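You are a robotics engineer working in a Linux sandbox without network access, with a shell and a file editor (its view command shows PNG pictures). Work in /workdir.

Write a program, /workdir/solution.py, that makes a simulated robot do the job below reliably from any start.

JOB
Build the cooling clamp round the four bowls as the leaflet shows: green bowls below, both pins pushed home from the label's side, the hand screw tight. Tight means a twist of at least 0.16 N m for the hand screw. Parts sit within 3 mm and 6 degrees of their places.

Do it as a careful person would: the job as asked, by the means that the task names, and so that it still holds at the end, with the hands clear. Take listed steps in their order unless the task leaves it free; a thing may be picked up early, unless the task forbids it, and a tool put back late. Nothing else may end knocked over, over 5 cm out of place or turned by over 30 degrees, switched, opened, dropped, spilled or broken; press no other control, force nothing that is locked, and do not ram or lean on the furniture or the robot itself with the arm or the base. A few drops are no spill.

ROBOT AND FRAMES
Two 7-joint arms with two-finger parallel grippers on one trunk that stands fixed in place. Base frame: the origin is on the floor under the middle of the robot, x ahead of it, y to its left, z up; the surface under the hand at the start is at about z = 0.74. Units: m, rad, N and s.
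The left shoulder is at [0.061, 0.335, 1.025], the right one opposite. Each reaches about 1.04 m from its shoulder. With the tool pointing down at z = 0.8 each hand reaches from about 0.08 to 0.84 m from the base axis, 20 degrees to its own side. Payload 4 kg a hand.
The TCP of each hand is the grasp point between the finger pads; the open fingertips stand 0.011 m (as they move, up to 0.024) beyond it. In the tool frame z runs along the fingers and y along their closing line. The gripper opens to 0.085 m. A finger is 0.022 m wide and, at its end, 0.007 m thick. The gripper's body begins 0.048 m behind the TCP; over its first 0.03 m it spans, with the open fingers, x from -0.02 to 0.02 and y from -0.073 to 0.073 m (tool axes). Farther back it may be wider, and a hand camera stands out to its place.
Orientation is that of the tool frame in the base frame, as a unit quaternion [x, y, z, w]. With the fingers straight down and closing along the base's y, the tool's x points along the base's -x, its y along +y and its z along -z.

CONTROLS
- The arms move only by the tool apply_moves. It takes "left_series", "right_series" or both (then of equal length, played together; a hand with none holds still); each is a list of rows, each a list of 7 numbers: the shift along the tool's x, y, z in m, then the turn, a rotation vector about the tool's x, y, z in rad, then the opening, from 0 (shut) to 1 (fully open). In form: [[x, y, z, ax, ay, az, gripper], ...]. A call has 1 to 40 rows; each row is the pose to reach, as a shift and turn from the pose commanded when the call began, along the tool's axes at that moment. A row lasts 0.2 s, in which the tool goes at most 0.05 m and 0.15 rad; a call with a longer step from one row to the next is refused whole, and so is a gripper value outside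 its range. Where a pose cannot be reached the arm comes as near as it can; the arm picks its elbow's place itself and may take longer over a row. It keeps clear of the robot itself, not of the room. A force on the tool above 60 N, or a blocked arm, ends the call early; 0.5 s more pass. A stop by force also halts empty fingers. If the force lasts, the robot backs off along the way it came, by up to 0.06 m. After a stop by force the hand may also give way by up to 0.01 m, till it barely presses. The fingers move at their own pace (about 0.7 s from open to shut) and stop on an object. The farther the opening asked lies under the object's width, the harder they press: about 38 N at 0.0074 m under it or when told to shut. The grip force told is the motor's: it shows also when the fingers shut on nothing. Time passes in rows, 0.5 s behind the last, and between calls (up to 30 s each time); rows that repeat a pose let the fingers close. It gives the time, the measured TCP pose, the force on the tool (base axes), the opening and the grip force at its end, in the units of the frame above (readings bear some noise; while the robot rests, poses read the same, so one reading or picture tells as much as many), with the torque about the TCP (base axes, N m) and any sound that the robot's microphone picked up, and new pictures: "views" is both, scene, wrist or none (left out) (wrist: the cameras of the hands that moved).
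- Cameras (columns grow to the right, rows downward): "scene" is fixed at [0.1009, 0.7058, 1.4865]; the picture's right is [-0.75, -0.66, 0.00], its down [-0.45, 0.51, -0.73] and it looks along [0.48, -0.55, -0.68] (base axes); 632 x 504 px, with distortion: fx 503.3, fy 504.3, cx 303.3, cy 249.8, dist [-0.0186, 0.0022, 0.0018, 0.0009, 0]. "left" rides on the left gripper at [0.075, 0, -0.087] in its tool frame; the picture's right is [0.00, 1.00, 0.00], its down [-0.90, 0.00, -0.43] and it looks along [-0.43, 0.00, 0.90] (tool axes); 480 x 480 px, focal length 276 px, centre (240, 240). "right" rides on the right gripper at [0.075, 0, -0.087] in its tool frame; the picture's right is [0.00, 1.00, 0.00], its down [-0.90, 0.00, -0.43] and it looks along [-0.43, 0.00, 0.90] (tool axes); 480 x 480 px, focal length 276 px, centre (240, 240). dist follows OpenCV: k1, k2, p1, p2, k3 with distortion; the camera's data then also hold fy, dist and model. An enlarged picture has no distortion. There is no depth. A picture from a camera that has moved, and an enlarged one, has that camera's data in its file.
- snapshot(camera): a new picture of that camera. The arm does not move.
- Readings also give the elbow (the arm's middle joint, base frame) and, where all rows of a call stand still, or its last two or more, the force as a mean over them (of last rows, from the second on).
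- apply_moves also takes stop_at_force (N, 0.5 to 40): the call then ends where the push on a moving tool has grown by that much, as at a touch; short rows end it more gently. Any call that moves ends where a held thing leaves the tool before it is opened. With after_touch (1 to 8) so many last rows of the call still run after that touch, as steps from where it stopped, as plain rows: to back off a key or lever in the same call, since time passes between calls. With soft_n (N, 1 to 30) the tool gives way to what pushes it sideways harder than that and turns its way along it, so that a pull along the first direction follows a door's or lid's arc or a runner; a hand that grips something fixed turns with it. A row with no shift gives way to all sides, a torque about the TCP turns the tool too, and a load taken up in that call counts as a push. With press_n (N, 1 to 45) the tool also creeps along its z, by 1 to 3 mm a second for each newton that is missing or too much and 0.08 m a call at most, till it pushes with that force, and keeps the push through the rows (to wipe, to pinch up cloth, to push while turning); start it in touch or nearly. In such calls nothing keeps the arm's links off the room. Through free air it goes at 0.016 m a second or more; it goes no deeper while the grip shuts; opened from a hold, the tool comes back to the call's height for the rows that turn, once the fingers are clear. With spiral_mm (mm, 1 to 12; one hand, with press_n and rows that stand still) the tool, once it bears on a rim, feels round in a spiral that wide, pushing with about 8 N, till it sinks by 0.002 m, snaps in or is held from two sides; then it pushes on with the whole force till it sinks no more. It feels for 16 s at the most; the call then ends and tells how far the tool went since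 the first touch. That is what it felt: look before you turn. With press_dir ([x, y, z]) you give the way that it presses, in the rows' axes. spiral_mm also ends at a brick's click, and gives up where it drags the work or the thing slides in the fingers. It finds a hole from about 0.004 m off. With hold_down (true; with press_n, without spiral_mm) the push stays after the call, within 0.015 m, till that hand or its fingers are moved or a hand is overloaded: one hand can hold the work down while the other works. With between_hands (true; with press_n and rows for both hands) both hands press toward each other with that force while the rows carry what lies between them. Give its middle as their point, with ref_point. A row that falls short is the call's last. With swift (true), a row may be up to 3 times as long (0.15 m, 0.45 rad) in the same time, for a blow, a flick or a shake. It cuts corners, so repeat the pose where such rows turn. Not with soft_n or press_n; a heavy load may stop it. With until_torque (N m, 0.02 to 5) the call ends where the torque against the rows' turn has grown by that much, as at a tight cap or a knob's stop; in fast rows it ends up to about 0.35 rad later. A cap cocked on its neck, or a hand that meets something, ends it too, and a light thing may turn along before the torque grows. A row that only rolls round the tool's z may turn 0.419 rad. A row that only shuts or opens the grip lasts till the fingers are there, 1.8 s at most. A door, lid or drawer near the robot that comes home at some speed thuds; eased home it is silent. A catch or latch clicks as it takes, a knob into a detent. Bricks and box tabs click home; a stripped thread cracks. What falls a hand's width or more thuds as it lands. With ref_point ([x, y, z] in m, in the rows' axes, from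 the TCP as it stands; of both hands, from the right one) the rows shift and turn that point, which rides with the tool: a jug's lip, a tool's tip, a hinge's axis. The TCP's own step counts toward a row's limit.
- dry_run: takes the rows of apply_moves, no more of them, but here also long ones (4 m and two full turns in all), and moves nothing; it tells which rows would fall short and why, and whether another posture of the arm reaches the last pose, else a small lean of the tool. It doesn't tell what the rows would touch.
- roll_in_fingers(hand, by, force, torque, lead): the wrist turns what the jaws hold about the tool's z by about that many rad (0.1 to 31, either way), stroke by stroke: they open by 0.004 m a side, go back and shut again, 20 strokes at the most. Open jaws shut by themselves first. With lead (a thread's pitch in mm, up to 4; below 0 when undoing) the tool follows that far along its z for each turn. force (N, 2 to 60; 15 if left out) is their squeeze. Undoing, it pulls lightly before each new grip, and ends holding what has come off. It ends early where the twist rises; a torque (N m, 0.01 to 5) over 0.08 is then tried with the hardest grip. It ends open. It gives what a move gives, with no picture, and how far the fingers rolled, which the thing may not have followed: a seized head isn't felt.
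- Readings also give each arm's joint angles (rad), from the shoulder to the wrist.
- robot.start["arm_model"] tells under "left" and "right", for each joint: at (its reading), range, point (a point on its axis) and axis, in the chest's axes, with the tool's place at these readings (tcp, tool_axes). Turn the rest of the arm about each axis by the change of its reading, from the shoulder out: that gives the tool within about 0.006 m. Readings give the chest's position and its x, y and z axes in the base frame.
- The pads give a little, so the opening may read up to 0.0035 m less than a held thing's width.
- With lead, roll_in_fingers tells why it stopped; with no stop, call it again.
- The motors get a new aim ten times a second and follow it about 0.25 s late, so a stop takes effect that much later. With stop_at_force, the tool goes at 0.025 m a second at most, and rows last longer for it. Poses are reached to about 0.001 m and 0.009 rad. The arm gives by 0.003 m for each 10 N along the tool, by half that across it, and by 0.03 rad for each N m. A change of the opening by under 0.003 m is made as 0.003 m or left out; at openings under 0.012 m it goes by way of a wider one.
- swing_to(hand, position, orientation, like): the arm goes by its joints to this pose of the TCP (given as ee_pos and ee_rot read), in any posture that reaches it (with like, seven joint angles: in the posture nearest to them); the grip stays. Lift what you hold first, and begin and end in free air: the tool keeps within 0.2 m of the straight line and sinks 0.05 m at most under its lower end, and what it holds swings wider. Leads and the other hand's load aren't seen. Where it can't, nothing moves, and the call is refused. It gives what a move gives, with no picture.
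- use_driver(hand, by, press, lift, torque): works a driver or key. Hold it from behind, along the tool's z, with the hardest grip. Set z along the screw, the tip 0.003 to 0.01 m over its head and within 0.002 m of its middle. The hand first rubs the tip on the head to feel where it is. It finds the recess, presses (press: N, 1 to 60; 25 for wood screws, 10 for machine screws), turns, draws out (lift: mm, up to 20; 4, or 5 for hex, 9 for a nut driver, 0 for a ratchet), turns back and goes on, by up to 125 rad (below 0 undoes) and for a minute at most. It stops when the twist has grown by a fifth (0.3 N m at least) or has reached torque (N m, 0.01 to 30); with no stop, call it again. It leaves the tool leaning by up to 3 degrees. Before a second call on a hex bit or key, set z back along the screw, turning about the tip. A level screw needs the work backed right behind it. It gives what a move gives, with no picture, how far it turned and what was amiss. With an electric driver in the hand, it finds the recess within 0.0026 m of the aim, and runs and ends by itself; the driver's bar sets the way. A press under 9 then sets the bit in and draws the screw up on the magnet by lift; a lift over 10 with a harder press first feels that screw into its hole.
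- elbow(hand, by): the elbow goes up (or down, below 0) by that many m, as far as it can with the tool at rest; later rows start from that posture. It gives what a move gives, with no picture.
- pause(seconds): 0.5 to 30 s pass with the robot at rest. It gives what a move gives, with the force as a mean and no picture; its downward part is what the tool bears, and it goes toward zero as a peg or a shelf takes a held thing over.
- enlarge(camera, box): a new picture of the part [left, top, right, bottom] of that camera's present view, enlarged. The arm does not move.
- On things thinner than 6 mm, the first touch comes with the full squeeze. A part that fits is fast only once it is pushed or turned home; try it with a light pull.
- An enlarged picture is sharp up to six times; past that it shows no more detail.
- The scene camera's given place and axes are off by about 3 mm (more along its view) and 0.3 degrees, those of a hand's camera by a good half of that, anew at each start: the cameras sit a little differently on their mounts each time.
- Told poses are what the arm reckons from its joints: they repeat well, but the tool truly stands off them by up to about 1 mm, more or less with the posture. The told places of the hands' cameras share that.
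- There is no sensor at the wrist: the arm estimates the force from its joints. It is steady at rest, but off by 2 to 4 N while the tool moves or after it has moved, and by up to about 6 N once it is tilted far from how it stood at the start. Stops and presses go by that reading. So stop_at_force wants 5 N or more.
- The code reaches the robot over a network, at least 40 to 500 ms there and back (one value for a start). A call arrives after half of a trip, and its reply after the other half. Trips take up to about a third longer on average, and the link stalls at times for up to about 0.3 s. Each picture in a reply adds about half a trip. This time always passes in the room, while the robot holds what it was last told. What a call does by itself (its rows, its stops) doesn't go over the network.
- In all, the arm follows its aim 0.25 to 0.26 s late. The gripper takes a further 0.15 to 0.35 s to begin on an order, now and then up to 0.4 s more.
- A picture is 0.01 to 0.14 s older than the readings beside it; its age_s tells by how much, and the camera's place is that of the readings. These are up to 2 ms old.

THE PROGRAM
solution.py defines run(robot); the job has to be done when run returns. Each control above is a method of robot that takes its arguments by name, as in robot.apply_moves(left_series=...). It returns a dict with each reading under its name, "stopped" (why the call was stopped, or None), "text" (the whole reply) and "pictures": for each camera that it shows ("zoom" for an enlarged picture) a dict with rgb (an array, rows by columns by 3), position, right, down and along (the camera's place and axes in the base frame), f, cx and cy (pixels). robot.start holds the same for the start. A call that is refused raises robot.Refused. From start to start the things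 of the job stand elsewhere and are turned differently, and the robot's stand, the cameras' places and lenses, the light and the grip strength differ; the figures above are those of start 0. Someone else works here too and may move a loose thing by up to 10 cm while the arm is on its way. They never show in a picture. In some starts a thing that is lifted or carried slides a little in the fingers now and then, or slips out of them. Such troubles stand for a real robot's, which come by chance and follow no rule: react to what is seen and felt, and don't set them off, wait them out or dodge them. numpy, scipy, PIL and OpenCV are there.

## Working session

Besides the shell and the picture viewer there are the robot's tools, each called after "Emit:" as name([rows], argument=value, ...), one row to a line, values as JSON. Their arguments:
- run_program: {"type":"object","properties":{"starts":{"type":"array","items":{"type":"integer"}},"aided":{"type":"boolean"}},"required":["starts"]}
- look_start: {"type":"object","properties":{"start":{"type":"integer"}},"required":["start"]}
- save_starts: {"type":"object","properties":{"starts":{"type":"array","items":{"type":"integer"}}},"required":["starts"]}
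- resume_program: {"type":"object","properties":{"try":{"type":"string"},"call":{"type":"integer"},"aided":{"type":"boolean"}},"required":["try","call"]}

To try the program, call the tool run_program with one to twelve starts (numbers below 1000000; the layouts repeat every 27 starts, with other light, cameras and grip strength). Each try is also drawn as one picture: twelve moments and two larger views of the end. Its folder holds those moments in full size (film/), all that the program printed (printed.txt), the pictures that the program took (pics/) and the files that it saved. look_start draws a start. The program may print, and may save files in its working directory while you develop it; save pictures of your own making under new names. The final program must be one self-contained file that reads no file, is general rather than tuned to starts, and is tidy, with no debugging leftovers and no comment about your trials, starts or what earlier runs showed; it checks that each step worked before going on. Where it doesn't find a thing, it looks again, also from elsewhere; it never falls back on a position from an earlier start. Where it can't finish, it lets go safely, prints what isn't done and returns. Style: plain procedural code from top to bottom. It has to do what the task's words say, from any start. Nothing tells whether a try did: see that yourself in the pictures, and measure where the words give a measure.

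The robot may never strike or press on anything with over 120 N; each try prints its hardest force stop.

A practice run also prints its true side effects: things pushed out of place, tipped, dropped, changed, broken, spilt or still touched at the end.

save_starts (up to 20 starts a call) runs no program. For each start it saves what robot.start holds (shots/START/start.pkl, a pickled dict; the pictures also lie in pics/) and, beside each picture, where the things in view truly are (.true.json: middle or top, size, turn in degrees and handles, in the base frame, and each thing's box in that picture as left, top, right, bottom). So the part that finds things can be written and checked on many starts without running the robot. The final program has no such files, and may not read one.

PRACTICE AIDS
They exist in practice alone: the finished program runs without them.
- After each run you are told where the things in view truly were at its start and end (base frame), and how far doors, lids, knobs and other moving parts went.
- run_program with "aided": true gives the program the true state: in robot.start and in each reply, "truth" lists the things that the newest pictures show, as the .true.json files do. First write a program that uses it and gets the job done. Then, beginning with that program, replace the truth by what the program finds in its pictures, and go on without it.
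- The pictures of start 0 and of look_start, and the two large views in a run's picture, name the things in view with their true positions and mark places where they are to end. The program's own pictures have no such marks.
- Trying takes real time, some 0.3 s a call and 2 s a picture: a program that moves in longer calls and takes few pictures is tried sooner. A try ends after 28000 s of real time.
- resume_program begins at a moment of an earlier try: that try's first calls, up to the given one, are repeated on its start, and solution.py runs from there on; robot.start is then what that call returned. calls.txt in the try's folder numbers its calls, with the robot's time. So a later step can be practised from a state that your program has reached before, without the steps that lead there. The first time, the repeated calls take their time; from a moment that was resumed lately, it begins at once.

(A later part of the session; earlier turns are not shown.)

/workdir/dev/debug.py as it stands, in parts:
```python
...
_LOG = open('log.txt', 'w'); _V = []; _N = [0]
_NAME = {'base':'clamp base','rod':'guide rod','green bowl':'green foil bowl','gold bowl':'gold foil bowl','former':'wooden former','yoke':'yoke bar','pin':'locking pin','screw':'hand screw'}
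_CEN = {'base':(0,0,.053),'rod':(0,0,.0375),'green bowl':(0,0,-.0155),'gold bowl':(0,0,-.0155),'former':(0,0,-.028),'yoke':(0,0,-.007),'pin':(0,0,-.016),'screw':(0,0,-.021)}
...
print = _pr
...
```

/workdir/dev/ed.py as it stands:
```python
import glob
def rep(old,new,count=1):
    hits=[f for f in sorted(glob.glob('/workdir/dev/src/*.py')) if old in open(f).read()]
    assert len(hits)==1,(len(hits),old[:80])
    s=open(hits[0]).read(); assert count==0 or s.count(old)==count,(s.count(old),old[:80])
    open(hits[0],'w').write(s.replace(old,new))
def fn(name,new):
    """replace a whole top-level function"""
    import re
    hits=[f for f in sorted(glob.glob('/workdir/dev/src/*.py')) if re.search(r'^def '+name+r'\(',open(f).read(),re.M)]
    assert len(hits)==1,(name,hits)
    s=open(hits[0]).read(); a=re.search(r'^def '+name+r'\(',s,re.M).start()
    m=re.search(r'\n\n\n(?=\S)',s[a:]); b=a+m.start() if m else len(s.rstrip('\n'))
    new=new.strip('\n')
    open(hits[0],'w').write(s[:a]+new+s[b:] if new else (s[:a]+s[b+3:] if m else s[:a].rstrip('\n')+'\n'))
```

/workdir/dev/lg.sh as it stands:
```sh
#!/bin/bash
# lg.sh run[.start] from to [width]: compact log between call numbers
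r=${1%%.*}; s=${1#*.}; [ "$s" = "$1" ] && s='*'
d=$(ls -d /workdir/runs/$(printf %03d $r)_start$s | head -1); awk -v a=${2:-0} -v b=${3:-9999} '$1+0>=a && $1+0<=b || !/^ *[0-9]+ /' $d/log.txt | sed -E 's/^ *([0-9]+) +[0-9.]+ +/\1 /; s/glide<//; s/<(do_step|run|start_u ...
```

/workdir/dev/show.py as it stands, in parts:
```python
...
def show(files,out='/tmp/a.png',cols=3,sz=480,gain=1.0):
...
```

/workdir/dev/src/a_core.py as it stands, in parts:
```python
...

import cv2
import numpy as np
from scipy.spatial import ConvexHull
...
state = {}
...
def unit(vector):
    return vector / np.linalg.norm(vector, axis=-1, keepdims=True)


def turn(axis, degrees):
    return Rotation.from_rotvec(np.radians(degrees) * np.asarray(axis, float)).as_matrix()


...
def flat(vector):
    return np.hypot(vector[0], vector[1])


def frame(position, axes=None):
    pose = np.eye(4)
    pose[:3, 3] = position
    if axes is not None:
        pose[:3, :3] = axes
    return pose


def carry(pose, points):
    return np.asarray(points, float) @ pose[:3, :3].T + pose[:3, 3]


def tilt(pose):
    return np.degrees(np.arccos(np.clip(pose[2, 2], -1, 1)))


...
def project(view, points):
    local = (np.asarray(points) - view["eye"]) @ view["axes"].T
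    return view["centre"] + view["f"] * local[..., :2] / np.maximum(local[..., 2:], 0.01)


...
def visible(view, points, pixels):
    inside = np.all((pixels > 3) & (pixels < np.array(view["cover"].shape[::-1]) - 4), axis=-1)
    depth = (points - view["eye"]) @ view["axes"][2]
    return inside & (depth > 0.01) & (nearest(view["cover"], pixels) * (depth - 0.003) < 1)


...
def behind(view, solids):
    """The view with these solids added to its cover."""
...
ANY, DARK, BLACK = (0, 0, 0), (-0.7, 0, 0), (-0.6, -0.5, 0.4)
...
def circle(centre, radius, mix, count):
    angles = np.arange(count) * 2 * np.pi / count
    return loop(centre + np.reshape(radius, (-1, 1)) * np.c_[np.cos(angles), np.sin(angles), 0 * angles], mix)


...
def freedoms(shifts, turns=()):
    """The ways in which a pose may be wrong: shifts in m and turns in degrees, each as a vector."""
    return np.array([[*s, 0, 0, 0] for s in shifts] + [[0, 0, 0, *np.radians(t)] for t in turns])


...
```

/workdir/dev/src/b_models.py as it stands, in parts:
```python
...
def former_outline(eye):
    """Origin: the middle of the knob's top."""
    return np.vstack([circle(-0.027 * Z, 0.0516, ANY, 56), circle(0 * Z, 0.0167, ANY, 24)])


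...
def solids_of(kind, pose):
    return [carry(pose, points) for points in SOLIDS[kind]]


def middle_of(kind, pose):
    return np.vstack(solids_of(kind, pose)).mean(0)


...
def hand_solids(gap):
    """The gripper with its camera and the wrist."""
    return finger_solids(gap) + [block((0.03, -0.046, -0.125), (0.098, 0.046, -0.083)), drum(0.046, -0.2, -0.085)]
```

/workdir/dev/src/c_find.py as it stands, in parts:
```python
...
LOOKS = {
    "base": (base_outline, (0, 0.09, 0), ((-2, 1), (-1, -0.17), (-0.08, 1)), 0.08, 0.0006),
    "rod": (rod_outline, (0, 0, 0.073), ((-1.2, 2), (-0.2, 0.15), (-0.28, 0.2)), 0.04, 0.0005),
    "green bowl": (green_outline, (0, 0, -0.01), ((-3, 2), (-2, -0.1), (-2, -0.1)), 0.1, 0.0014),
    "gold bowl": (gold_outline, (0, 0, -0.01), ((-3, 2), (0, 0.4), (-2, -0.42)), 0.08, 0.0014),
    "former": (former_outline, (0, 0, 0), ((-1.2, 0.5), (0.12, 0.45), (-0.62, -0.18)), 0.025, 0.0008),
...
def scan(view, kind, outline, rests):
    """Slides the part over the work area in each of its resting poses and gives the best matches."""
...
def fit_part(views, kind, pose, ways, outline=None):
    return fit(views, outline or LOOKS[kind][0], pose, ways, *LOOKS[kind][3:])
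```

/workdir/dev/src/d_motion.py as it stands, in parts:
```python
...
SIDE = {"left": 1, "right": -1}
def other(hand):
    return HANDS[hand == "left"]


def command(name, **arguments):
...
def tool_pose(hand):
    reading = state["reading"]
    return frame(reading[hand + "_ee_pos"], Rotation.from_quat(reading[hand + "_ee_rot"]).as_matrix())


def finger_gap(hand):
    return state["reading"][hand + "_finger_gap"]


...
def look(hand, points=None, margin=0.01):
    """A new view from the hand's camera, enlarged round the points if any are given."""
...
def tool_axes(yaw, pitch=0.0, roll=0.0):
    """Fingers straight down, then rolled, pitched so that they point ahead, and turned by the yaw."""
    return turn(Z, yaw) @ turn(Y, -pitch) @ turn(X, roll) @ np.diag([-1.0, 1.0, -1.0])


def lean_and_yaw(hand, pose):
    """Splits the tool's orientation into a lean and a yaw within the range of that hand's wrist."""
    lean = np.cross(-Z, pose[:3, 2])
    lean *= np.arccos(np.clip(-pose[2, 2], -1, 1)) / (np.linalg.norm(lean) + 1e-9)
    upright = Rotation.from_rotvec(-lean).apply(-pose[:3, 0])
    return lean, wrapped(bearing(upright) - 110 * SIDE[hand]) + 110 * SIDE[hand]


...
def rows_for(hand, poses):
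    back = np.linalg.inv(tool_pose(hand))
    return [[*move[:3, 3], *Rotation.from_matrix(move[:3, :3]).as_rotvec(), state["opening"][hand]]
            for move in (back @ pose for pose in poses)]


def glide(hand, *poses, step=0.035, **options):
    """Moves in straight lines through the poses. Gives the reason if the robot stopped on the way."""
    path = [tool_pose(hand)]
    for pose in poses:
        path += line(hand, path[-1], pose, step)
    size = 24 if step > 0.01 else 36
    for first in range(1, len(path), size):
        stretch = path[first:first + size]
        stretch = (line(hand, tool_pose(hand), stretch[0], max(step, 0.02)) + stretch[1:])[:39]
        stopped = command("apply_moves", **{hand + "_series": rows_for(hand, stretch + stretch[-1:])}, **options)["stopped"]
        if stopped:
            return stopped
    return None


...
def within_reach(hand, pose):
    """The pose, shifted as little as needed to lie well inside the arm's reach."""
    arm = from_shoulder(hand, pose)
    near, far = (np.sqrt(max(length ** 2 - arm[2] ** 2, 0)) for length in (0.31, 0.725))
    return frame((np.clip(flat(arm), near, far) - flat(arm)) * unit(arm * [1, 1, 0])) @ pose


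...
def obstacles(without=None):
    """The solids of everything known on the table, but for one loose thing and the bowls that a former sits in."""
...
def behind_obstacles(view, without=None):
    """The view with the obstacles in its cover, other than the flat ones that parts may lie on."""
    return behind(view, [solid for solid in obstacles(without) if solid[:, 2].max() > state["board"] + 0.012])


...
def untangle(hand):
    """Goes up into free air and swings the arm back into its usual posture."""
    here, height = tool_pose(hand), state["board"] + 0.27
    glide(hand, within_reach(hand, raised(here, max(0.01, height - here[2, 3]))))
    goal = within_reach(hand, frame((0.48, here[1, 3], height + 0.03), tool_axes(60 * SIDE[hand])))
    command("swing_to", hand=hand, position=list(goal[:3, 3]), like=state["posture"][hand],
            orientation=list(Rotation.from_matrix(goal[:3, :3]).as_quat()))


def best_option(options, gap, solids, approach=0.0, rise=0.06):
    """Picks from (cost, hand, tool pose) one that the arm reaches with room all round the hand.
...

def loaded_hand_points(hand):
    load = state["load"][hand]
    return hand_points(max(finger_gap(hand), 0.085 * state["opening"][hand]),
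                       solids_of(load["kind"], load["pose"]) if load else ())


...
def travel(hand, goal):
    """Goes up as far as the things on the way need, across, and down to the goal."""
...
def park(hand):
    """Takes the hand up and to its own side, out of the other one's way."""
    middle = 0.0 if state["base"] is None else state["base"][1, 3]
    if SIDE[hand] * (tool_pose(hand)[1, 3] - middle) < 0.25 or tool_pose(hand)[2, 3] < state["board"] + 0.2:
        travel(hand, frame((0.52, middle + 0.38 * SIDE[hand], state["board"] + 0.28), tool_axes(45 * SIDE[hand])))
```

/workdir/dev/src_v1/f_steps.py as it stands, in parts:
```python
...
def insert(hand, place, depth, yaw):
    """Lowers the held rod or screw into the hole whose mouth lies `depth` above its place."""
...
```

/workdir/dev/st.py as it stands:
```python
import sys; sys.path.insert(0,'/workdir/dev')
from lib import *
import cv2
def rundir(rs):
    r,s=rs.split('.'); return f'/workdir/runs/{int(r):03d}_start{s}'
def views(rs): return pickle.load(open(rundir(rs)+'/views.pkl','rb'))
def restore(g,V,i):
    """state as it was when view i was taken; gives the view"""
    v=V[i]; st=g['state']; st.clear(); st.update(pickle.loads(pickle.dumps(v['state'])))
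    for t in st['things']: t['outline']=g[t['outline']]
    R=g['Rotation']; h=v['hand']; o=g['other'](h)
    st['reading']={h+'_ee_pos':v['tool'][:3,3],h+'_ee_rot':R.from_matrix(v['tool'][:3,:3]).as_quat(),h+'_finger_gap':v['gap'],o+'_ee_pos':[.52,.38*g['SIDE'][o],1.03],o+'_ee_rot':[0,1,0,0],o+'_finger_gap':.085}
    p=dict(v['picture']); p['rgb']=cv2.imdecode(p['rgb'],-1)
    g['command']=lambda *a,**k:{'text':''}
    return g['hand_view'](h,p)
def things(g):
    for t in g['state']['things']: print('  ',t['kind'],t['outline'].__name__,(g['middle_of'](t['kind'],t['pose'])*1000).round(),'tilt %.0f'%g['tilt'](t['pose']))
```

```bash
cd /workdir; grep -c . runs/020_start*/log.txt | head -12; dev/lg.sh 20.3 272 306 200; dev/lg.sh 20.3 357 400 200
```

```text
runs/020_start10/log.txt:1041
runs/020_start11/log.txt:684
runs/020_start12/log.txt:1301
runs/020_start13/log.txt:1068
runs/020_start14/log.txt:990
runs/020_start17/log.txt:906
runs/020_start3/log.txt:742
runs/020_start5/log.txt:950
runs/020_start6/log.txt:800
runs/020_start7/log.txt:751
runs/020_start8/log.txt:987
runs/020_start9/log.txt:928
272 fit gold bowl measure<inspect<build_in v [89] sup 1.00 moved [-1.4 0.4 -0.7] 1.7deg tilt 1.7 err [1.2 0.7 -0.2] truth [543 180 792] y-56 t0
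272 ===== result bowl 4 True
272 ===== former
273 L travel<park 20 [520 560.8 1031.2] yaw 45 F [1 -0.1 1.8] gap 84.7/0 J[-0.2 0.5 0.4 1.2 -0.2 1.4 3] 
274 R travel<go_to_lookout 11 [596.7 -89.8 1051.6] yaw -90 F [-1.6 -0.1 0.4] gap 85.1/0 J[0.3 0.7 -0.3 0.8 0.2 1.6 1.1] 
276 fit former measure<search<build_in v [91] sup 1.00 moved [0.2 0.1 -0.1] 0.1deg tilt 0.2 err [-1.2 -0.6 0.8] truth [625 -70 780] y-90 t0
278 R travel<fetch 21 [634.7 -115.6 916] yaw 0 F [0 0.4 -1] gap 60.5/0 J[0.1 0.8 -0.5 1.3 0.5 1 2.4] 
280 R travel<fetch 6 [641.3 -70.1 886.4] yaw 0 F [-0.3 0.9 -0.6] gap 60.5/0 J[0.2 0.8 -0.5 1.2 0.5 1 2.3] 
281 fit former measure<fetch<build_in v [93] sup 0.99 moved [0.7 0.4 0.3] 0.8deg tilt 0.6 err [-0.2 -0.3 1] truth [625 -70 780] y-90 t0
281 fit former measure<fetch<build_in v [92, 93] sup 0.98 moved [-0.3 -0.1 -0.4] 0.3deg tilt 0.8 err [-0.3 -0.4 0.7] truth [625 -70 780] y-90 t0
282 R fetch<build_in 4 [615.2 -70.9 846.5] yaw 0 F [1.6 1.1 -0.1] gap 60.5/0  
283 R settle<fetch 2 [617.1 -70.4 837.2] yaw 0 F [0.1 -0.1 0.9] gap 60.5/0  
284 R settle<fetch 2 [617.8 -70.1 838.7] yaw 0 F [-0.6 1.2 0.3] gap 60.5/0  
285 R fetch<build_in 10 [624 -69.8 805.9] yaw 0 F [0.4 -0.1 1.1] gap 60.5/0  
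286 R set_gap<fetch<build_in 4 [624.6 -70.2 807.8] yaw 0 F [-0.8 -0.6 3.8] gap 36/33  
287 R lift<build_in 7 [623.8 -69.8 845.7] yaw 0 F [1.1 1.2 -2] gap 36/33  
289 R travel<hover 19 [547.5 180.4 885.1] yaw 0 F [0.1 0.4 -0.5] gap 36/33 J[0.7 1 -0.5 0.8 0.6 1.3 2.1] 
290 fit base update_base<hover v [94] sup 0.97 moved [-1 -1 -0.8] 0.3deg err [0.1 -0.8 -0.3] truth [545 180 815] y-90 t0
291 fit former measure_load<hover<build_in v [95] sup 0.89 moved [0.6 -0.2 -0.3] 0.8deg tilt 0.8 err [-0.5 -0.8 0.7] truth [548 181 857] y-89 t1
291 fit former measure_load<hover<build_in v [95] sup 0.84 moved [0.8 -0.2 -0.5] 1.4deg tilt 1.4 err [-0.6 -0.8 0.5] truth [548 181 857] y-89 t1
292 R settle 3 [544.3 179.6 863.4] yaw 0 F [0.7 -0.2 -0.6] gap 36/33  
293 fit former measure_load<build_in v [96] sup 0.92 moved [-0.3 0 0.5] 0.6deg tilt 0.6 err [-1.4 -0.5 0.4] truth [546 180 836] y-89 t0
293 fit former measure_load<build_in v [96] sup 0.92 moved [-0.4 0 0.5] 0.8deg tilt 0.7 err [-1.4 -0.5 0.5] truth [546 180 836] y-89 t0
294 R settle 2 [544.9 178.7 858.3] yaw 0 F [1.5 0.6 -0.8] gap 36/34  
295 R settle 2 [545.3 179.8 858.9] yaw 0 F [0.2 0 -0.3] gap 36/33  
296 R lower 16 [545.3 180 833.6] yaw 0 F [0.2 1 2.6] gap 36/33  
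297 R put_former<build_in 25 [544.2 175.6 833.1] yaw 0 F [0.9 1.4 3] gap 36/33  
298 R put_former<build_in 6 [547.8 180.1 834.1] yaw 0 F [0.8 -0.1 -1] gap 36/32  
299 R settle 2 [545.2 178.8 835.6] yaw 0 F [0.8 0.1 -1.9] gap 36/32  
300 R lower 4 [545.7 179.4 832.7] yaw 0 F [0.9 0.3 2.6] gap 36/33  
301 R set_gap<let_go 4 [545.5 179.4 833.2] yaw 0 F [0 -0.1 -0.5] gap 50/0  
302 R let_go 6 [545.5 178.9 871] yaw 0 F [0.2 0.1 -0.8] gap 50/0  
304 R travel<go_to_see 24 [530.7 126.5 887.5] yaw -105 F [1.3 1.1 -0.1] gap 84.7/0 J[0.6 0.8 -0.2 1.1 0.1 1 0.5] 
305 fit base update_base<inspect<build_in v [97] sup 1.00 moved [-1 -0 0.1] 0.2deg err [-1 -0.8 -0.2] truth [545 180 815] y-90 t0
306 fit former measure<inspect<build_in v [98] sup 1.00 moved [1.7 -0.2 -0.5] 0.3deg tilt 0.3 err [-0.4 -1.1 1.4] truth [546 180 806] y-89 t0
306 fit gold bowl stack_centred<build_in v [98] sup 0.99 moved [0.1 0.3 -1] 0.1deg tilt 0.1 err [-0.9 -0.5 -0.2] truth [545 180 791] y-56 t0
306 ===== result former True
306 ===== yoke
357 fit yoke measure<inspect<build_in v [113] sup 0.94 moved [0.7 -0.1 3.1] 1.0deg tilt 1 err [0.2 -0 4.2] truth [546 179 851] y-90 t0
357 ===== result yoke True
357 ===== pin 1
358 L travel<park 17 [520.8 559.3 1032.4] yaw 45 F [1.3 0.3 2.1] gap 85.1/0 J[-0.3 0.5 0.3 1.2 -0.1 1.4 2.9] 
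359 R travel<go_to_lookout 12 [565.7 9.3 1051.8] yaw -90 F [1.5 -0.2 1.4] gap 84.7/0 J[0.5 0.8 -0.3 0.7 0.2 1.7 0.9] 
361 fit pin measure<search<build_in v [115] sup 0.81 moved [-0.3 -1 -0.7] 0.2deg tilt 89.5 err [-2.1 -2.2 -2.5] truth [519 -5 767] y-90 t0
363 R travel<fetch 23 [469.4 36.6 888] yaw 0 F [1.2 0.8 0.2] gap 27.3/0 J[0.6 0.6 -0.4 1.7 0.9 0.8 1.6] 
365 R travel<fetch 6 [482.2 -7.2 862.2] yaw 0 F [0 1.5 -0.6] gap 27.3/0 J[0.6 0.6 -0.4 1.8 1 0.7 1.5] 
366 fit pin measure<fetch<build_in v [117] sup 0.98 moved [4.5 1.6 -0.6] 1.0deg tilt 90.5 err [2.5 -0.5 -2.8] truth [519 -5 767] y-90 t0
366 fit pin measure<fetch<build_in v [116, 117] sup 0.96 moved [-1.6 -0.3 2.1] 0.2deg tilt 90.3 err [0.9 -0.8 -0.8] truth [519 -5 767] y-90 t0
367 R fetch<build_in 4 [466.1 -6.1 816.5] yaw 0 F [0.7 -0.1 -0.1] gap 27.3/0  
368 R settle<fetch 2 [468.8 -5 809.7] yaw -0 F [-0.8 -0.2 0.2] gap 27.3/0  
369 R settle<fetch 2 [469.2 -6.2 809.7] yaw -0 F [-1.6 0.3 0.4] gap 27.3/0  
370 R fetch<build_in 9 [482 -6.6 780.1] yaw 0 F [-0.3 0.7 0.4] gap 27.3/0  
371 R set_gap<fetch<build_in 4 [481.9 -6.3 780.3] yaw 0 F [-0.5 1.8 0.1] gap 12.9/33  
372 R lift<build_in 7 [482.5 -6.1 820.9] yaw 0 F [0.3 -1.1 -0.3] gap 12.9/33  
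374 R travel<hover 12 [450.1 76.9 880.3] yaw 0 F [0.3 0.3 -0.7] gap 12.9/33 J[0.7 0.7 -0.4 1.7 0.9 0.8 1.5] 
375 fit base update_base<hover v [118] sup 0.92 moved [-0.9 0.6 -0.7] 0.1deg err [-0.4 -0.2 0.4] truth [545 180 815] y-90 t0
376 fit pin measure_load<hover<build_in v [119] sup 0.90 moved [-0 0.3 0.7] 0.3deg tilt 90.6 err [0.1 0.4 -1] truth [488 77 868] y-89 t1
376 fit pin measure_load<hover<build_in v [119] sup 0.88 moved [0.6 0.1 0.3] 0.4deg tilt 90.7 err [0.6 0.2 -1.4] truth [488 77 868] y-89 t1
377 L travel<hold_clamp 20 [543.4 190 901.9] yaw 90 F [1.5 -0.5 -1.7] gap 52.5/0 J[0.1 0.6 0.2 1.7 -0.7 1.1 2.1] 
378 L settle<hold_clamp 2 [543.8 190.1 889.9] yaw 90 F [1 -0.5 1.7] gap 52.5/0  
379 L settle<hold_clamp 2 [544.5 190.6 890.2] yaw 91 F [1.9 -0.8 0] gap 52.5/0  
380 L hold_clamp 7 [544.8 190.3 869.4] yaw 90 F [1.9 -0.1 -0.6] gap 52.5/0  
381 L set_gap<hold_clamp 4 [545.4 190.4 870] yaw 90 F [3.5 0.1 0.1] gap 31.8/33  
382 L hold_clamp 8 [545.2 190.6 869.6] yaw 90 F [0.6 1.3 28.7] gap 31.8/33  
383 R settle<push_pin 2 [454.9 76.9 876.8] yaw 0 F [-0.3 0.4 -0.5] gap 12.9/33  
384 fit pin measure_load<push_pin<build_in v [120] sup 0.88 moved [0.1 -0.3 0.1] tilt 89.9 err [0.8 -0.2 0.2] truth [492 77 863] y-90 t1
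384 fit pin measure_load<push_pin<build_in v [120] sup 0.89 moved [0.4 -0.2 -0] 0.3deg tilt 90.2 err [1.1 -0.1 0.1] truth [492 77 863] y-90 t1
385 fit base update_base<push_pin v [121] sup 0.95 moved [0.3 -0.4 0.6] 0.1deg err [-0.1 -0.6 1] truth [545 180 815] y-90 t0
386 R settle<push_pin 2 [460.4 76.9 876.2] yaw 1 F [0.8 0.9 0.3] gap 12.9/33  
387 R settle<push_pin 2 [460.9 77.2 876.6] yaw 0 F [0.4 1.3 -1.2] gap 12.9/33  
388 R push_pin 22 [513.3 78.2 876.4] yaw 0 F [-17.2 -4.6 3.6] gap 12.9/33  
389 fit pin measure_load<push_pin<build_in v [122] sup 0.00 moved [0 0 0] tilt 89 err [1 -0.7 0.1] truth [550 79 862] y-90 t2
389 fit pin measure_load<push_pin<build_in v [122] sup 0.00 moved [0 0 0] tilt 89 err [1 -0.7 0.1] truth [550 79 862] y-90 t2
389 fit pin measure_load<push_pin<build_in v [122] sup 0.00 moved [0 0 0] tilt 89 err [1 -0.7 0.1] truth [550 79 862] y-90 t2
389 fit pin measure_load<push_pin<build_in v [122] sup 0.00 moved [0 0 0] tilt 89 err [1 -0.7 0.1] truth [550 79 862] y-90 t2
390 L relax<release_clamp 5 [548.8 191.1 867] yaw 91 F [5.7 0.2 9.1] gap 31.8/33  
391 L relax<release_clamp 3 [550.7 190.9 867.1] yaw 91 F [6.7 0.1 2.1] gap 31.8/33  
392 L relax<release_clamp 2 [550.9 190.8 867.1] yaw 91 F [0.8 1.8 2] gap 31.8/33  
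393 L release_clamp 5 [550.2 190.9 867.9] yaw 91 F [11.6 -1.4 0.1] gap 32.5/32  
394 L release_clamp 4 [550.3 190.8 870] yaw 90 F [20.7 -3.3 -0.7] gap 32.5/33  
395 L release_clamp 4 [547.1 192.9 870.1] yaw 91 F [23.8 -1.3 0.1] gap 33.3/32  
396 L release_clamp 3 [547.1 192.9 870.1] yaw 90 F [24.6 1.1 0.8] gap 33.3/33  
397 L release_clamp 3 [547.1 192.8 870.1] yaw 90 F [25 2.5 1] gap 33.3/33  
398 L relax<release_clamp 5 [547.4 192.4 870.2] yaw 90 F [11 7.2 1] gap 33.6/33  
399 L relax<release_clamp 3 [548.4 192.5 870.2] yaw 90 F [3.7 4.6 0.7] gap 33.6/33  
400 L set_gap<release_clamp 4 [546.9 187.6 871.1] yaw 87 F [1.8 -0.5 0.1] gap 51.4/0  
```

```bash
cd /workdir; for s in 3 5 6 7 8 9 10 11 12 13 14 17; do echo "-- $s"; grep -E "stack_centred|fit former measure<inspect|fit base update_base<inspect" runs/020_start$s/log.txt | grep -B2 -m1 stack_centred | sed -E 's/.*fit (base|former|gold bowl) \S+ v \S+ sup (\S+) moved (\[[^]]*\]).*err (.*)/\1 \2 \3 err \4/' | tr '\n' '|'; echo; done; python3 - <<'E'
import sys; sys.path.insert(0,'/workdir/dev')
from st import *
for s in (3,5,6,7,8,9,11,13,14,17):
    V=views(f'20.{s}')
    for v in V:
        if any(f[6].startswith('stack_centred') for f in v['fits']):
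            T=v['truth']; b=[t for t in T if t['name']=='clamp base'][0]['centre']
            print(s,[ (t['name'][:2],tuple((np.subtract(t['centre'],b)*1000+[0,0,815]).round().astype(int).tolist()),t['tilt']) for t in T if ('bowl' in t['name'] or 'former' in t['name']) and abs(t['centre'][1]-b[1])<.02]); break
E
```

```text
-- 3
former 1.00 [1.7 -0.2 -0.5] err [-0.4 -1.1 1.4] truth [546 180 806] y-89 t0|gold bowl 0.99 [0.1 0.3 -1.0] err [-0.9 -0.5 -0.2] truth [545 180 791] y-56 t0|
-- 5
former 1.00 [1.0 0.8 1.4] err [0.1 0.8 1.1] truth [546 81 809] y-89 t0|gold bowl 1.00 [2.3 0.4 1.1] err [0.3 0.2 -0.3] truth [547 81 794] y-7 t0|
-- 6
former 1.00 [1.1 1.4 -0.1] err [-0.2 -0.6 1.3] truth [546 82 806] y-86 t0|gold bowl 0.99 [0.0 0.7 -0.9] err [-0.1 -0.4 -0.6] truth [545 81 791] y126 t0|
-- 7
former 1.00 [0.7 1.1 -1.1] err [0.2 0.7 1.9] truth [546 81 806] y-89 t0|gold bowl 1.00 [-1.4 0.1 -1.0] err [1.1 0.7 0.9] truth [543 80 791] y-88 t0|
-- 8
former 1.00 [0.4 0.9 0.2] err [-0.5 0.4 1.4] truth [546 181 807] y-90 t1|gold bowl 1.00 [-1.7 -0.4 0.1] err [0.2 0.1 0.2] truth [543 180 792] y-27 t1|
-- 9
former 1.00 [0.7 0.3 -0.2] err [0.2 1.1 0.6] truth [545 80 807] y-94 t1|gold bowl 0.98 [-1.6 -0.0 0.1] err [0.1 0.7 -0.2] truth [543 80 792] y66 t1|
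-- 10
former 1.00 [1.2 0.4 -3.6] err [1.1 -0.4 2.6] truth [547 81 803] y-90 t0|gold bowl 1.00 [1.9 0.2 -3.5] err [1.6 -0.5 1.5] truth [547 81 788] y-128 t0|
-- 11
former 1.00 [1.3 2.3 -0.3] err [-0.1 0.4 0.7] truth [546 82 807] y-86 t0|former 1.00 [-0.1 -0.1 -0.4] err [0.0 -0.1 1.4] truth [545 80 806] y-87 t0|gold bowl 1.00 [-0.5 1.0 -1.0] err [-0.7 0.1 -0.2] truth [545 81 791] y166 t0|
-- 12
former 1.00 [0.5 0.3 -4.7] err [-0.2 -0.3 1.2] truth [545 80 802] y-37 t0|former 0.82 [1.1 0.6 -0.3] err [-0.7 0.7 5.8] truth [546 80 802] y3 t0|gold bowl 0.98 [0.9 -0.8 -5.1] err [-1.0 -0.3 -0.2] truth [546 79 787] y-165 t0|
-- 13

-- 14
former 1.00 [0.8 0.3 -4.6] err [-0.8 -0.5 1.6] truth [546 -19 802] y-90 t0|former 0.85 [0.7 0.5 -0.6] err [-0.6 1.2 5.4] truth [546 -20 802] y-90 t0|gold bowl 1.00 [0.8 -1.5 -5.0] err [-0.9 -0.5 -0.1] truth [546 -21 787] y55 t0|
-- 17
former 1.00 [1.4 -1.1 -4.7] err [-1.3 0.5 1.6] truth [547 129 802] y-178 t0|former 0.89 [0.8 1.0 -1.2] err [-1.1 1.0 5.1] truth [546 131 802] y-137 t0|gold bowl 1.00 [-0.1 -1.3 -5.0] err [-1.0 0.1 0.2] truth [545 129 787] y-144 t0|
3 [('gr', (0, 0, 783), 0), ('gr', (0, 0, 779), 0), ('go', (0, 0, 787), 0), ('go', (0, 0, 791), 0), ('wo', (1, 0, 806), 0)]
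5 [('gr', (2, 1, 783), 0), ('gr', (2, 0, 779), 0), ('go', (2, 1, 788), 0), ('go', (2, 1, 794), 0), ('wo', (1, 1, 809), 0)]
6 [('gr', (0, 1, 783), 0), ('gr', (-1, 1, 779), 0), ('go', (0, 1, 787), 0), ('go', (0, 1, 791), 0), ('wo', (1, 2, 806), 0)]
7 [('gr', (-2, 0, 783), 0), ('gr', (-2, 0, 779), 0), ('go', (-2, 0, 787), 0), ('go', (-2, 0, 791), 0), ('wo', (1, 1, 806), 0)]
8 [('gr', (-2, 0, 784), 1), ('gr', (-2, 0, 779), 0), ('go', (-2, 0, 788), 1), ('go', (-2, 0, 792), 1), ('wo', (1, 1, 807), 1)]
9 [('gr', (-2, 0, 783), 0), ('gr', (-2, -1, 779), 0), ('go', (-2, 0, 788), 1), ('go', (-2, 0, 792), 1), ('wo', (0, 0, 807), 1)]
11 [('gr', (0, 1, 783), 0), ('gr', (0, 1, 779), 0), ('go', (0, 1, 787), 0), ('go', (0, 1, 791), 0), ('wo', (0, 0, 806), 0)]
14 [('gr', (1, -1, 783), 0), ('gr', (1, -1, 779), 0), ('go', (1, -1, 787), 0), ('wo', (1, 0, 802), 0)]
17 [('gr', (0, -2, 779), 0), ('go', (0, -2, 783), 0), ('go', (0, -1, 787), 0), ('wo', (1, 1, 802), 0)]
```

```bash
cd /workdir; cat > dev/src/e_stock.py <<'E'


# ---------------------------------------------------------------- keeping track of the loose parts
# A thing is a part that is not built in: its kind, its pose and the outline by which it is known.

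COUNT = {"rod": 4, "green bowl": 2, "gold bowl": 2, "former": 1, "yoke": 1, "pin": 2, "screw": 1}
GOOD_FIT = 0.7


def thing_at(kind, pose):
    return {"kind": kind, "outline": LOOKS[kind][0], "pose": pose}


def spun(heights, axes, first, last, step):
    """Poses at these heights over the board, turned to a range of yaws."""
    return [frame((state["board"] + height) * Z, turn(Z, yaw) @ axes)
            for height in heights for yaw in range(first, last, step)]


def resting_ways(kind):
    """How a part may be at rest: (outline, poses), first as it is laid out and then as it may have fallen."""
    upright, outline = np.eye(3), LOOKS[kind][0]
    if kind == "rod":
        standing = spun([0], upright, 0, 1, 1)
        return [(standing_rod_outline, standing), (outline, standing + spun([0.01], turn(Y, -90), 0, 180, 4))]
    if kind == "former":
        return [(outline, spun([0.056], upright, 0, 1, 1)), (outline, spun([0.07, 0.085, 0.1], upright, 0, 1, 1))]
    if kind == "yoke":
        return [(outline, spun([0.014], upright, -90, 90, 3)),
                (outline, spun([0.04, 0.07, 0.1, 0.13], upright, -90, 90, 5))]
    if kind == "pin":
        return [(outline, spun([0.014], turn(Y, -90), -24, 25, 12)),
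                (outline, spun([0.01, 0.063], turn(Y, -88), 0, 360, 8))]
    if kind == "screw":
        return [(outline, spun([0.046], upright, 0, 60, 15)),
                (fallen_screw_outline, spun([0.022, 0.075], turn(Y, -63), 0, 360, 12))]
    leaning = [pose for height, lean in ((0.032, 16), (0.05, 20), (0.065, 35), (0.085, 25), (0.11, 25))
               for pose in spun([height], turn(Y, lean), 0, 360, 45)]
    return [(outline, spun([0.0325], upright, 0, 1, 1)), (outline, leaning)]


def loose_ways(thing, eye, reach, rough):
    """The ways in which a thing may be off its supposed pose, as judged from this eye."""
    kind, pose = thing["kind"], thing["pose"]
    depth, lean = (1.5 * reach, 7) if "bowl" in kind else (0.7 * reach, 1.5)
    if rough:
        depth, lean = 0.012, 10
    axis = pose[:3, 2]
    if abs(axis[2]) < 0.7:
        turns = [6 * Z, lean * unit(np.cross(axis, Z))]
    else:
        turns = [lean * X, lean * Y] + {"yoke": [3 * axis], "screw": [10 * axis]}.get(kind, [])
    ways = freedoms([reach * X, reach * Y, depth * unit(pose[:3, 3] - eye)], turns)
    ways[:, :3] += np.cross(ways[:, 3:], pose[:3, 3] - middle_of(kind, pose)) * (kind in ("rod", "pin"))
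    return ways


def missing(kind):
    placed = sum(name == kind for name, _ in state["built"])
    return COUNT[kind] - placed - sum(thing["kind"] == kind for thing in state["things"])


def forget(thing):
    state["things"] = [t for t in state["things"] if t is not thing]


def already_known(thing):
    """Whether a thing that was just found is one of the parts that are known to be there."""
    kind = thing["kind"]
    middle, (near, over) = middle_of(kind, thing["pose"]), (0.03, 0.0022) if "bowl" in kind else (0.01, 0.02)
    loose = [middle - middle_of(kind, t["pose"]) for t in state["things"] if t["kind"] == kind and t is not thing]
    built = [middle - middle_of(kind, state["base"] @ place) for name, place in state["built"] if name == kind]
    return any(flat(gap) < near for gap in loose) or any(flat(gap) < 0.01 and gap[2] < over for gap in built)


def in_sight(view, thing):
    """The share of a thing's outline that the view can show."""
    pose = thing["pose"]
    points = carry(pose, thing["outline"](carry(np.linalg.inv(pose), view["eye"]))[:, :3])
    return visible(view, points, project(view, points)).mean()


def in_tenon(pin):
    """Whether a pin at this pose has its tip well inside one of the tenons."""
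    tip = carry(np.linalg.inv(state["base"]) @ pin, -0.05 * Z)
    return -0.005 < tip[0] < 0.05 and np.hypot(abs(tip[1]) - 0.102, tip[2] - 0.1) < 0.007


def guesses(thing):
    """The poses from which to fit a thing. A knob's lobes may point elsewhere, and a pin may stand out."""
    pose = thing["pose"]
    if thing["outline"] is screw_outline:
        return [pose @ frame(0 * Z, turn(Z, angle)) for angle in (0, 20, 40)]
    if thing["kind"] == "pin" and in_tenon(pose):
        return [pose @ frame(out * Z) for out in np.arange(0, 0.035, 0.008)]
    return [pose]


def measure(views, thing, reach, needed=GOOD_FIT, rough=False):
    """Fits a thing to the views and takes its pose from them. Tells whether it is there."""
    views = [behind_obstacles(view, thing) for view in views]
    best, found = needed, None
    for pose in guesses(thing):
        if best < 0.9:
            for _ in range(1 + rough):
                ways = loose_ways({**thing, "pose": pose}, views[-1]["eye"], reach, rough)
                pose, support = fit_part(views, thing["kind"], pose, ways, thing["outline"])
            if support > best and in_sight(views[-1], {**thing, "pose": pose}) > 0.35:
                best, found = support, pose
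    if found is not None:
        thing["pose"] = found
    return found is not None


def look_at(hand, thing, margin=0.012):
    return look(hand, solids_of(thing["kind"], thing["pose"]), margin)


def go_to_see(hand, thing, distance, slants, yaws=range(-135, 136, 30), spins=(0,), last_eye=None):
    """Takes the camera to a place from which little of a thing is hidden, other than the last eye's.

    The line of sight has one of the slants and yaws, and the hand is turned about it by one of the spins.
    """
    camera, middle = state["camera"][hand], middle_of(thing["kind"], thing["pose"])
    neighbour = solids_of_hand(other(hand)) if state["load"][other(hand)] else []
    options = []
    for slant, yaw in itertools.product(slants, yaws):
        sight, axes = -turn(Z, yaw) @ turn(Y, -slant) @ Z, tool_axes(yaw, slant - 12)
        eye = middle - distance * sight
        preview = {"eye": eye, "axes": camera["axes"] @ axes.T, "f": camera["f"] / 3, "centre": camera["centre"] / 3,
                   "cover": np.zeros((160, 160), np.float32)}
        cost = 6 * (1 - in_sight(behind(behind_obstacles(preview, thing), neighbour), thing))
        if last_eye is not None:
            cost += 15 * max(0, 0.45 - np.linalg.norm(sight - unit(middle - last_eye)))
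        for spin in spins:
            pose = frame(eye, turn(sight, spin) @ axes) @ frame(-camera["eye"])
            turning = abs(lean_and_yaw(hand, pose)[1] - lean_and_yaw(hand, tool_pose(hand))[1])
            options.append((cost + turning / 90 + max(0, 140 - tilt(pose)) / 10, hand, pose))
    state["opening"][hand] = 1.0
    travel(hand, best_option(options, 0.085, obstacles() + neighbour)[1])


def survey(hand, thing):
    """Measures a thing that may lie anyhow, from two sides. Tells whether it is there."""
    views = []
    for _ in range(2):
        go_to_see(hand, thing, 0.26, (0, 15, 28), last_eye=views[0]["eye"] if views else None)
        views.append(look_at(hand, thing, 0.03))
        if not measure(views, thing, 0.005, GOOD_FIT - 0.1, rough=True):
            return False
    return True


def take_stock(hand, kinds, fallen=False):
    """Forgets the things that have left their places in the hand's view, and looks there for missing ones."""
    view, kinds, news = look(hand), list(kinds), []
    for thing in list(state["things"]):
        pose = thing["pose"]
        if in_sight(behind_obstacles(view, thing), thing) > 0.8:
            if measure([view], thing, 0.003):
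                thing["pose"] = pose
            elif not measure([look_at(hand, thing)], thing, 0.004):
                forget(thing)
                kinds.append(thing["kind"])
    for kind in (kind for kind in COUNT if kind in kinds):
        rough = fallen or "bowl" in kind
        for outline, rests in resting_ways(kind)[:1 + rough]:
            for score, pose in scan(behind_obstacles(view), kind, outline, rests) if missing(kind) else ():
                thing = {"kind": kind, "outline": outline, "pose": pose}
                if (missing(kind) and score > 0.4 and measure([view], thing, 0.004, GOOD_FIT - 0.12, rough)
                        and not already_known(thing) and measure([look_at(hand, thing)], thing, 0.003, rough=rough)
                        and not already_known(thing)):
                    state["things"].append(thing)
                    news.append(thing)
    return view, news


def lookouts():
    """Hands and poses from which the cameras, between them, see the whole work area."""
    middle = np.array([0.55, 0.08, state["board"] + 0.3])
    if state["base"] is not None:
        middle[:2] = state["base"][:2, 3] + 0.01 * state["whim"] * state["dice"].uniform(-1, 1, 2)
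    stands = [("right", 0.05, -0.27), ("left", 0.02, 0.0), ("left", 0.05, 0.34), ("left", 0.05, 0.47),
              ("right", 0.05, -0.41), ("right", 0.02, -0.17), ("left", 0.02, 0.2), ("right", 0.02, -0.02),
              ("right", -0.1, -0.28), ("right", -0.1, -0.08), ("left", -0.1, 0.1), ("left", -0.1, 0.38),
              ("right", 0.14, -0.12), ("left", 0.14, 0.14)]
    return [(hand, within_reach(hand, frame(middle + (x, y, 0), tool_axes(90 * SIDE[hand])))) for hand, x, y in stands]


def go_to_lookout(hand, pose):
    park(other(hand))
    state["opening"][hand] = 1.0
    travel(hand, pose)


def search(kind, place):
    """A loose part of this kind: one that was just lost if it turns up, else the nearest to the base, or None.

    A lost part is also looked for at its place, as it may have fallen into it.
    """
    lost, place = state["lost"].pop(kind, None), state["base"] @ place
    known = [thing["pose"][:3, 3] for thing in state["things"] if thing["kind"] == kind]
    spot = lost if lost is not None else min(known, key=lambda p: flat(p - state["base"][:3, 3]), default=place[:3, 3])
    stands = sorted(lookouts(), key=lambda s: flat((s[1][:3, 3] - spot) * [0.5, 1, 0] - 0.03 * SIDE[s[0]] * Y))
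    for number, (hand, pose) in enumerate(stands):
        go_to_lookout(hand, pose)
        view, news = take_stock(hand, [kind], fallen=True)
        if lost is not None and missing(kind) and number in ((0, 4) if flat(lost - place[:3, 3]) < 0.06 else (4,)):
            news.append(thing_at(kind, place))
            state["things"].append(news[-1])
        found = []
        for thing in news:
            if not survey(hand, thing) or already_known(thing):
                forget(thing)
            elif thing["kind"] == kind:
                found.append(thing)
        if found:
            return found[0]
        if lost is None or number > 3 or not missing(kind):
            things = [thing for thing in state["things"] if thing["kind"] == kind and in_sight(view, thing) > 0.7]
            for thing in sorted(things, key=lambda t: flat(t["pose"][:3, 3] - state["base"][:3, 3])):
                if news:
                    go_to_lookout(hand, pose)
                if measure([look_at(hand, thing)], thing, 0.004):
                    return thing
    return None


# ---------------------------------------------------------------- keeping track of the base

def fit_base(view, pose, reach):
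    blocking = solids_of("base", pose)[1:5] + [solid for kind, place in state["built"]
                                               for solid in solids_of(kind, pose @ place)]
    ways = freedoms([reach * X, reach * Y, 0.3 * reach * Z], [400 * reach * Z])
    return fit_part([behind(view, blocking)], "base", pose, ways)


def find_base(view):
    """Looks for the base anywhere in the view. Tells whether it is there."""
    for _, pose in scan(view, "base", base_outline, spun([0.01], np.eye(3), -45, 46, 3))[:3]:
        pose, support = fit_base(view, pose, 0.005)
        if support > GOOD_FIT and in_sight(view, thing_at("base", pose)) > 0.5:
            state["base"] = pose
            return True
    return False


def search_base():
    stands = lookouts()
    for hand, pose in stands[1:2] + stands[5:] + stands[:5]:
        if not state["load"][hand]:
            go_to_lookout(hand, pose)
            if find_base(look(hand)):
                return
    raise RuntimeError("the base cannot be found")


def update_base(view):
    """Takes the base's pose from the view, and tells whether that shows it about where it was."""
    for reach, needed in ((0.004, GOOD_FIT - 0.1), (0.012, GOOD_FIT)):
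        pose, support = fit_base(view, state["base"], reach)
        if support > needed:
            state["base"] = pose
            return True
    return False
E
python3 - <<'E'
import sys; sys.path.insert(0,'/workdir/dev')
from ed import *
rep('''import cv2
import numpy as np''','''import contextlib
import itertools

import cv2
import numpy as np''')
rep('circle(-0.027 * Z, 0.0516, ANY, 56), circle(0 * Z, 0.0167, ANY, 24)','circle(-0.027 * Z, 0.052, ANY, 56), circle(0 * Z, 0.0168, ANY, 24)')
rep('''    command("swing_to", hand=hand, position=list(goal[:3, 3]), like=state["posture"][hand],
            orientation=list(Rotation.from_matrix(goal[:3, :3]).as_quat()))''','''    with contextlib.suppress(RuntimeError):
        command("swing_to", hand=hand, position=list(goal[:3, 3]), like=state["posture"][hand],
                orientation=list(Rotation.from_matrix(goal[:3, :3]).as_quat()))''')
rep('''def loaded_hand_points(hand):''','''def solids_of_hand(hand):
    return [carry(tool_pose(hand), solid) for solid in hand_solids(finger_gap(hand))]


def loaded_hand_points(hand):''')
rep('''        stopped = command("apply_moves", **{hand + "_series": rows_for(hand, stretch + stretch[-1:])}, **options)["stopped"]
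''','''        rows = rows_for(hand, stretch + stretch[-1:])
        stopped = command("apply_moves", **{hand + "_series": rows}, **options)["stopped"]
''')
E
grep -h "roll_in\|tighten" runs/019_start*/log.txt | head -8 | cut -c1-420; grep -h "gap 0\.\|gap -0\|gap 1\.[0-9]/" runs/020_start*/log.txt | head -8 | cut -c1-200
```

```text
468  841.6 ===== tightening
471  847.7 R glide<travel<tighten_screw 21 [557.0 81.6 934.1] yaw -90 F [2.5 -1.1 -0.8] gap 60.1/0 J[0.5 1.0 -0.7 0.8 0.6 1.5 0.6] 
472  847.7    fit base fit_base<update_base<tighten_screw<do_step v [146] sup 0.99 moved [-0.2 0.4 0.3] 0.2deg tilt 0.0 err [-0.8 0.0 0.3] truth [557 82 815] y-90 t0
473  849.6 R glide<settle<tighten_screw 3 [556.6 81.5 913.8] yaw -90 F [0.9 -1.2 0.4] gap 60.1/0  
474  850.8 R glide<settle<tighten_screw 2 [555.6 82.5 914.3] yaw -90 F [1.2 -1.5 -1.3] gap 60.1/0  
475  852.2 R glide<settle<tighten_screw 3 [556.4 81.5 893.6] yaw -90 F [1.1 -2.2 -0.1] gap 60.1/0  
476  853.4 R glide<settle<tighten_screw 2 [556.1 81.7 893.5] yaw -90 F [1.2 -2.7 -1.1] gap 60.1/0  
477  919.9 R tighten_screw<do_step<run 0 [556.8 81.4 891.4] yaw 60 F [0.9 -1.0 -0.2] gap 58.0/0 J[0.8 0.9 0.4 0.9 -0.3 1.3 -2.6] !! ['fingers rolled: 16.232', 'strokes: 6']
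302  491.0 R set_gap<fetch<build_in 4 [623.9 -169.0 807.4] yaw 0 F [1.4 0.3 1.3] gap 0.0/28  
321  567.7 L glide<lift<build_in 7 [711.3 189.2 815.4] yaw 90 F [1.3 -0.6 0.4] gap 0.0/24  !! ['stopped in row 6 (left hand): the held thing left the tool; the commanded pose is now the measured one']
389  649.8 R glide<push_pin<put_pin 22 [503.9 -20.8 884.6] yaw 0 F [0.9 0.0 0.5] gap 0.0/29  !! ['stopped in row 18 (right hand): the held thing left the tool; the commanded pose is now the measured o
```

```bash
cd /workdir; grep -l "389  649.8" runs/020_start*/log.txt; grep -h -A3 " push_pin<put_pin 2[0-9] \|glide<push_pin<put_pin 2[0-9] " runs/020_start*/log.txt | grep -v "^--" | awk '/glide<push_pin/{print substr($0,1,150); getline; print substr($0,index($0,"truth"))}' | paste - - | sed -E 's/ +/ /g; s/glide<push_pin<put_pin//' | cut -c1-200 | head -24; grep -h -B1 -A6 "tighten_screw<do_step<run 0" runs/019_start3/log.txt | cut -c1-330 | head -12
```

```text
runs/020_start5/log.txt
405 607.4 R  23 [514.6 -22.0 876.5] yaw 0 F [-23.4 -1.6 4.6] gap 12.8/26 	truth [550 -22 862] y-90 t0
493 762.3 R  22 [541.1 -24.2 883.9] yaw 7 F [-6.8 2.2 4.6] gap 12.5/27 !! ["stopped in row 19 (right hand): the force on the t	494 763.6 R glide<relax<push_pin 3 [539.5 -23.6 885.1] yaw 6 F [-2.1 2.1 
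501 774.7 R  22 [568.7 -18.7 872.5] yaw 11 F [-26.8 -5.4 9.9] gap 12.5/27 	truth [586 -15 873] y-79 t36
538 850.8 R  22 [529.6 -61.1 873.1] yaw 13 F [-3.5 1.5 1.1] gap 12.5/27 !! ['stops so far: 1', "stopped in row 19 (right hand)	truth [545 -57 875] y-77 t40
590 937.2 R  23 [556.3 -58.0 884.6] yaw 22 F [-3.8 0.2 2.2] gap 5.5/26 !! ['stops so far: 1', "stopped in row 20 (right hand):	591 940.0 L glide<release_clamp<put_pin 11 [545.7 64.3 867.3] yaw 112 F [
641 1024.5 R  22 [581.1 -54.6 872.5] yaw 37 F [-17.2 -7.7 0.3] gap 12.8/27 !! ['stops so far: 1']	642 1025.9 R glide<relax<push_pin 4 [580.1 -53.3 874.9] yaw 37 F [-5.8 -0.2 -1.8] gap 12.8/26 !! ['sto
649 1036.6 R  22 [579.6 -54.1 876.8] yaw 36 F [-18.7 -9.7 3.2] gap 12.8/27 !! ['stops so far: 1']	truth [620 -23 862] y-46 t22
437 717.4 R  22 [513.2 -22.1 875.6] yaw 0 F [-20.7 -1.6 6.9] gap 12.7/35 	truth [549 -22 862] y-90 t1
527 876.2 R  23 [537.2 -28.0 881.4] yaw 7 F [-4.9 -1.3 0.3] gap 5.6/33 !! ["stopped in row 17 (right hand): the force on the t	528 878.9 L glide<release_clamp<put_pin 10 [566.4 96.4 869.4] yaw 96 F [1
615 1158.7 R  22 [513.7 -22.1 875.1] yaw 0 F [-20.9 -5.9 3.6] gap 12.8/26 	truth [549 -22 862] y-90 t1
815 1574.4 R  23 [528.6 -28.8 881.5] yaw 6 F [-2.1 -0.1 -2.3] gap 12.4/26 !! ["stopped in row 17 (right hand): the force on the	816 1576.5 R glide<settle<push_pin 6 [480.0 -32.0 876.0] yaw 6 F [-0.2 -
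822 1587.9 R  22 [567.4 -16.9 871.4] yaw 11 F [-21.3 -6.1 0.5] gap 12.4/26 	truth [601 -10 862] y-79 t4
874 1697.0 R  23 [568.6 -22.2 882.8] yaw 19 F [-1.7 -0.5 -1.6] gap 5.6/24 !! ['stops so far: 2', "stopped in row 17 (right hand	875 1700.0 L glide<release_clamp<put_pin 10 [571.9 103.7 866.1] yaw 108 
653 937.9 R  22 [515.7 -70.4 876.2] yaw 0 F [-17.3 -6.4 6.5] gap 12.9/25 	truth [550 -71 862] y-90 t1
739 1073.7 R  22 [549.2 -69.4 884.4] yaw 6 F [-27.0 -5.4 0.7] gap 5.7/23 	740 1075.2 L glide<relax<release_clamp 5 [569.3 49.4 863.1] yaw 95 F [9.6 2.9 7.8] gap 36.5/25 
466 723.4 R  22 [513.7 -122.4 876.5] yaw 1 F [-19.8 -2.8 6.3] gap 12.7/43 	truth [550 -122 862] y-89 t0
554 877.2 R  23 [525.4 -123.2 870.8] yaw 3 F [1.1 -0.2 0.2] gap 12.3/43 !! ["stopped in row 22 (right hand): the force on the 	truth [578 -119 862] y-84 t3
614 984.0 R  22 [535.1 -122.3 873.8] yaw 8 F [0.4 -0.5 -0.7] gap 12.7/43 !! ['stops so far: 1', "stopped in row 22 (right hand	truth [563 -118 876] y40 t107
674 1092.3 R  22 [553.9 -119.3 870.0] yaw 12 F [-25.8 -6.9 1.8] gap 12.7/43 !! ['stops so far: 2']	675 1094.0 R glide<relax<push_pin 5 [553.8 -119.6 870.5] yaw 12 F [-5.3 -1.1 -2.6] gap 12.7/43 !! ['s
683 1106.0 R  22 [552.8 -117.2 870.9] yaw 12 F [-24.0 -4.3 4.6] gap 12.7/42 !! ['stops so far: 2']	truth [605 -107 862] y-76 t12
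651 994.7 R  22 [513.2 27.1 875.2] yaw 1 F [-17.3 -3.5 3.2] gap 13.0/32 	truth [550 28 862] y-89 t1
734 1138.5 R  23 [525.8 19.9 882.9] yaw 5 F [-3.4 -0.4 0.8] gap 5.8/30 !! ["stopped in row 16 (right hand): the force on the to	735 1141.0 L glide<release_clamp<put_pin 9 [561.2 142.5 867.6] yaw 95 F 
388 682.6 R  22 [513.3 78.2 876.4] yaw 0 F [-17.2 -4.6 3.6] gap 12.9/33 	truth [550 79 862] y-90 t2
542 967.8 R  23 [522.9 66.3 882.5] yaw 6 F [1.0 0.7 0.0] gap 12.9/32 !! ['stops so far: 1, the hardest at 60 N', "stopped in r	543 969.5 R glide<settle<push_pin 5 [481.7 68.3 876.2] yaw 6 F [1.0 0.8 -
```

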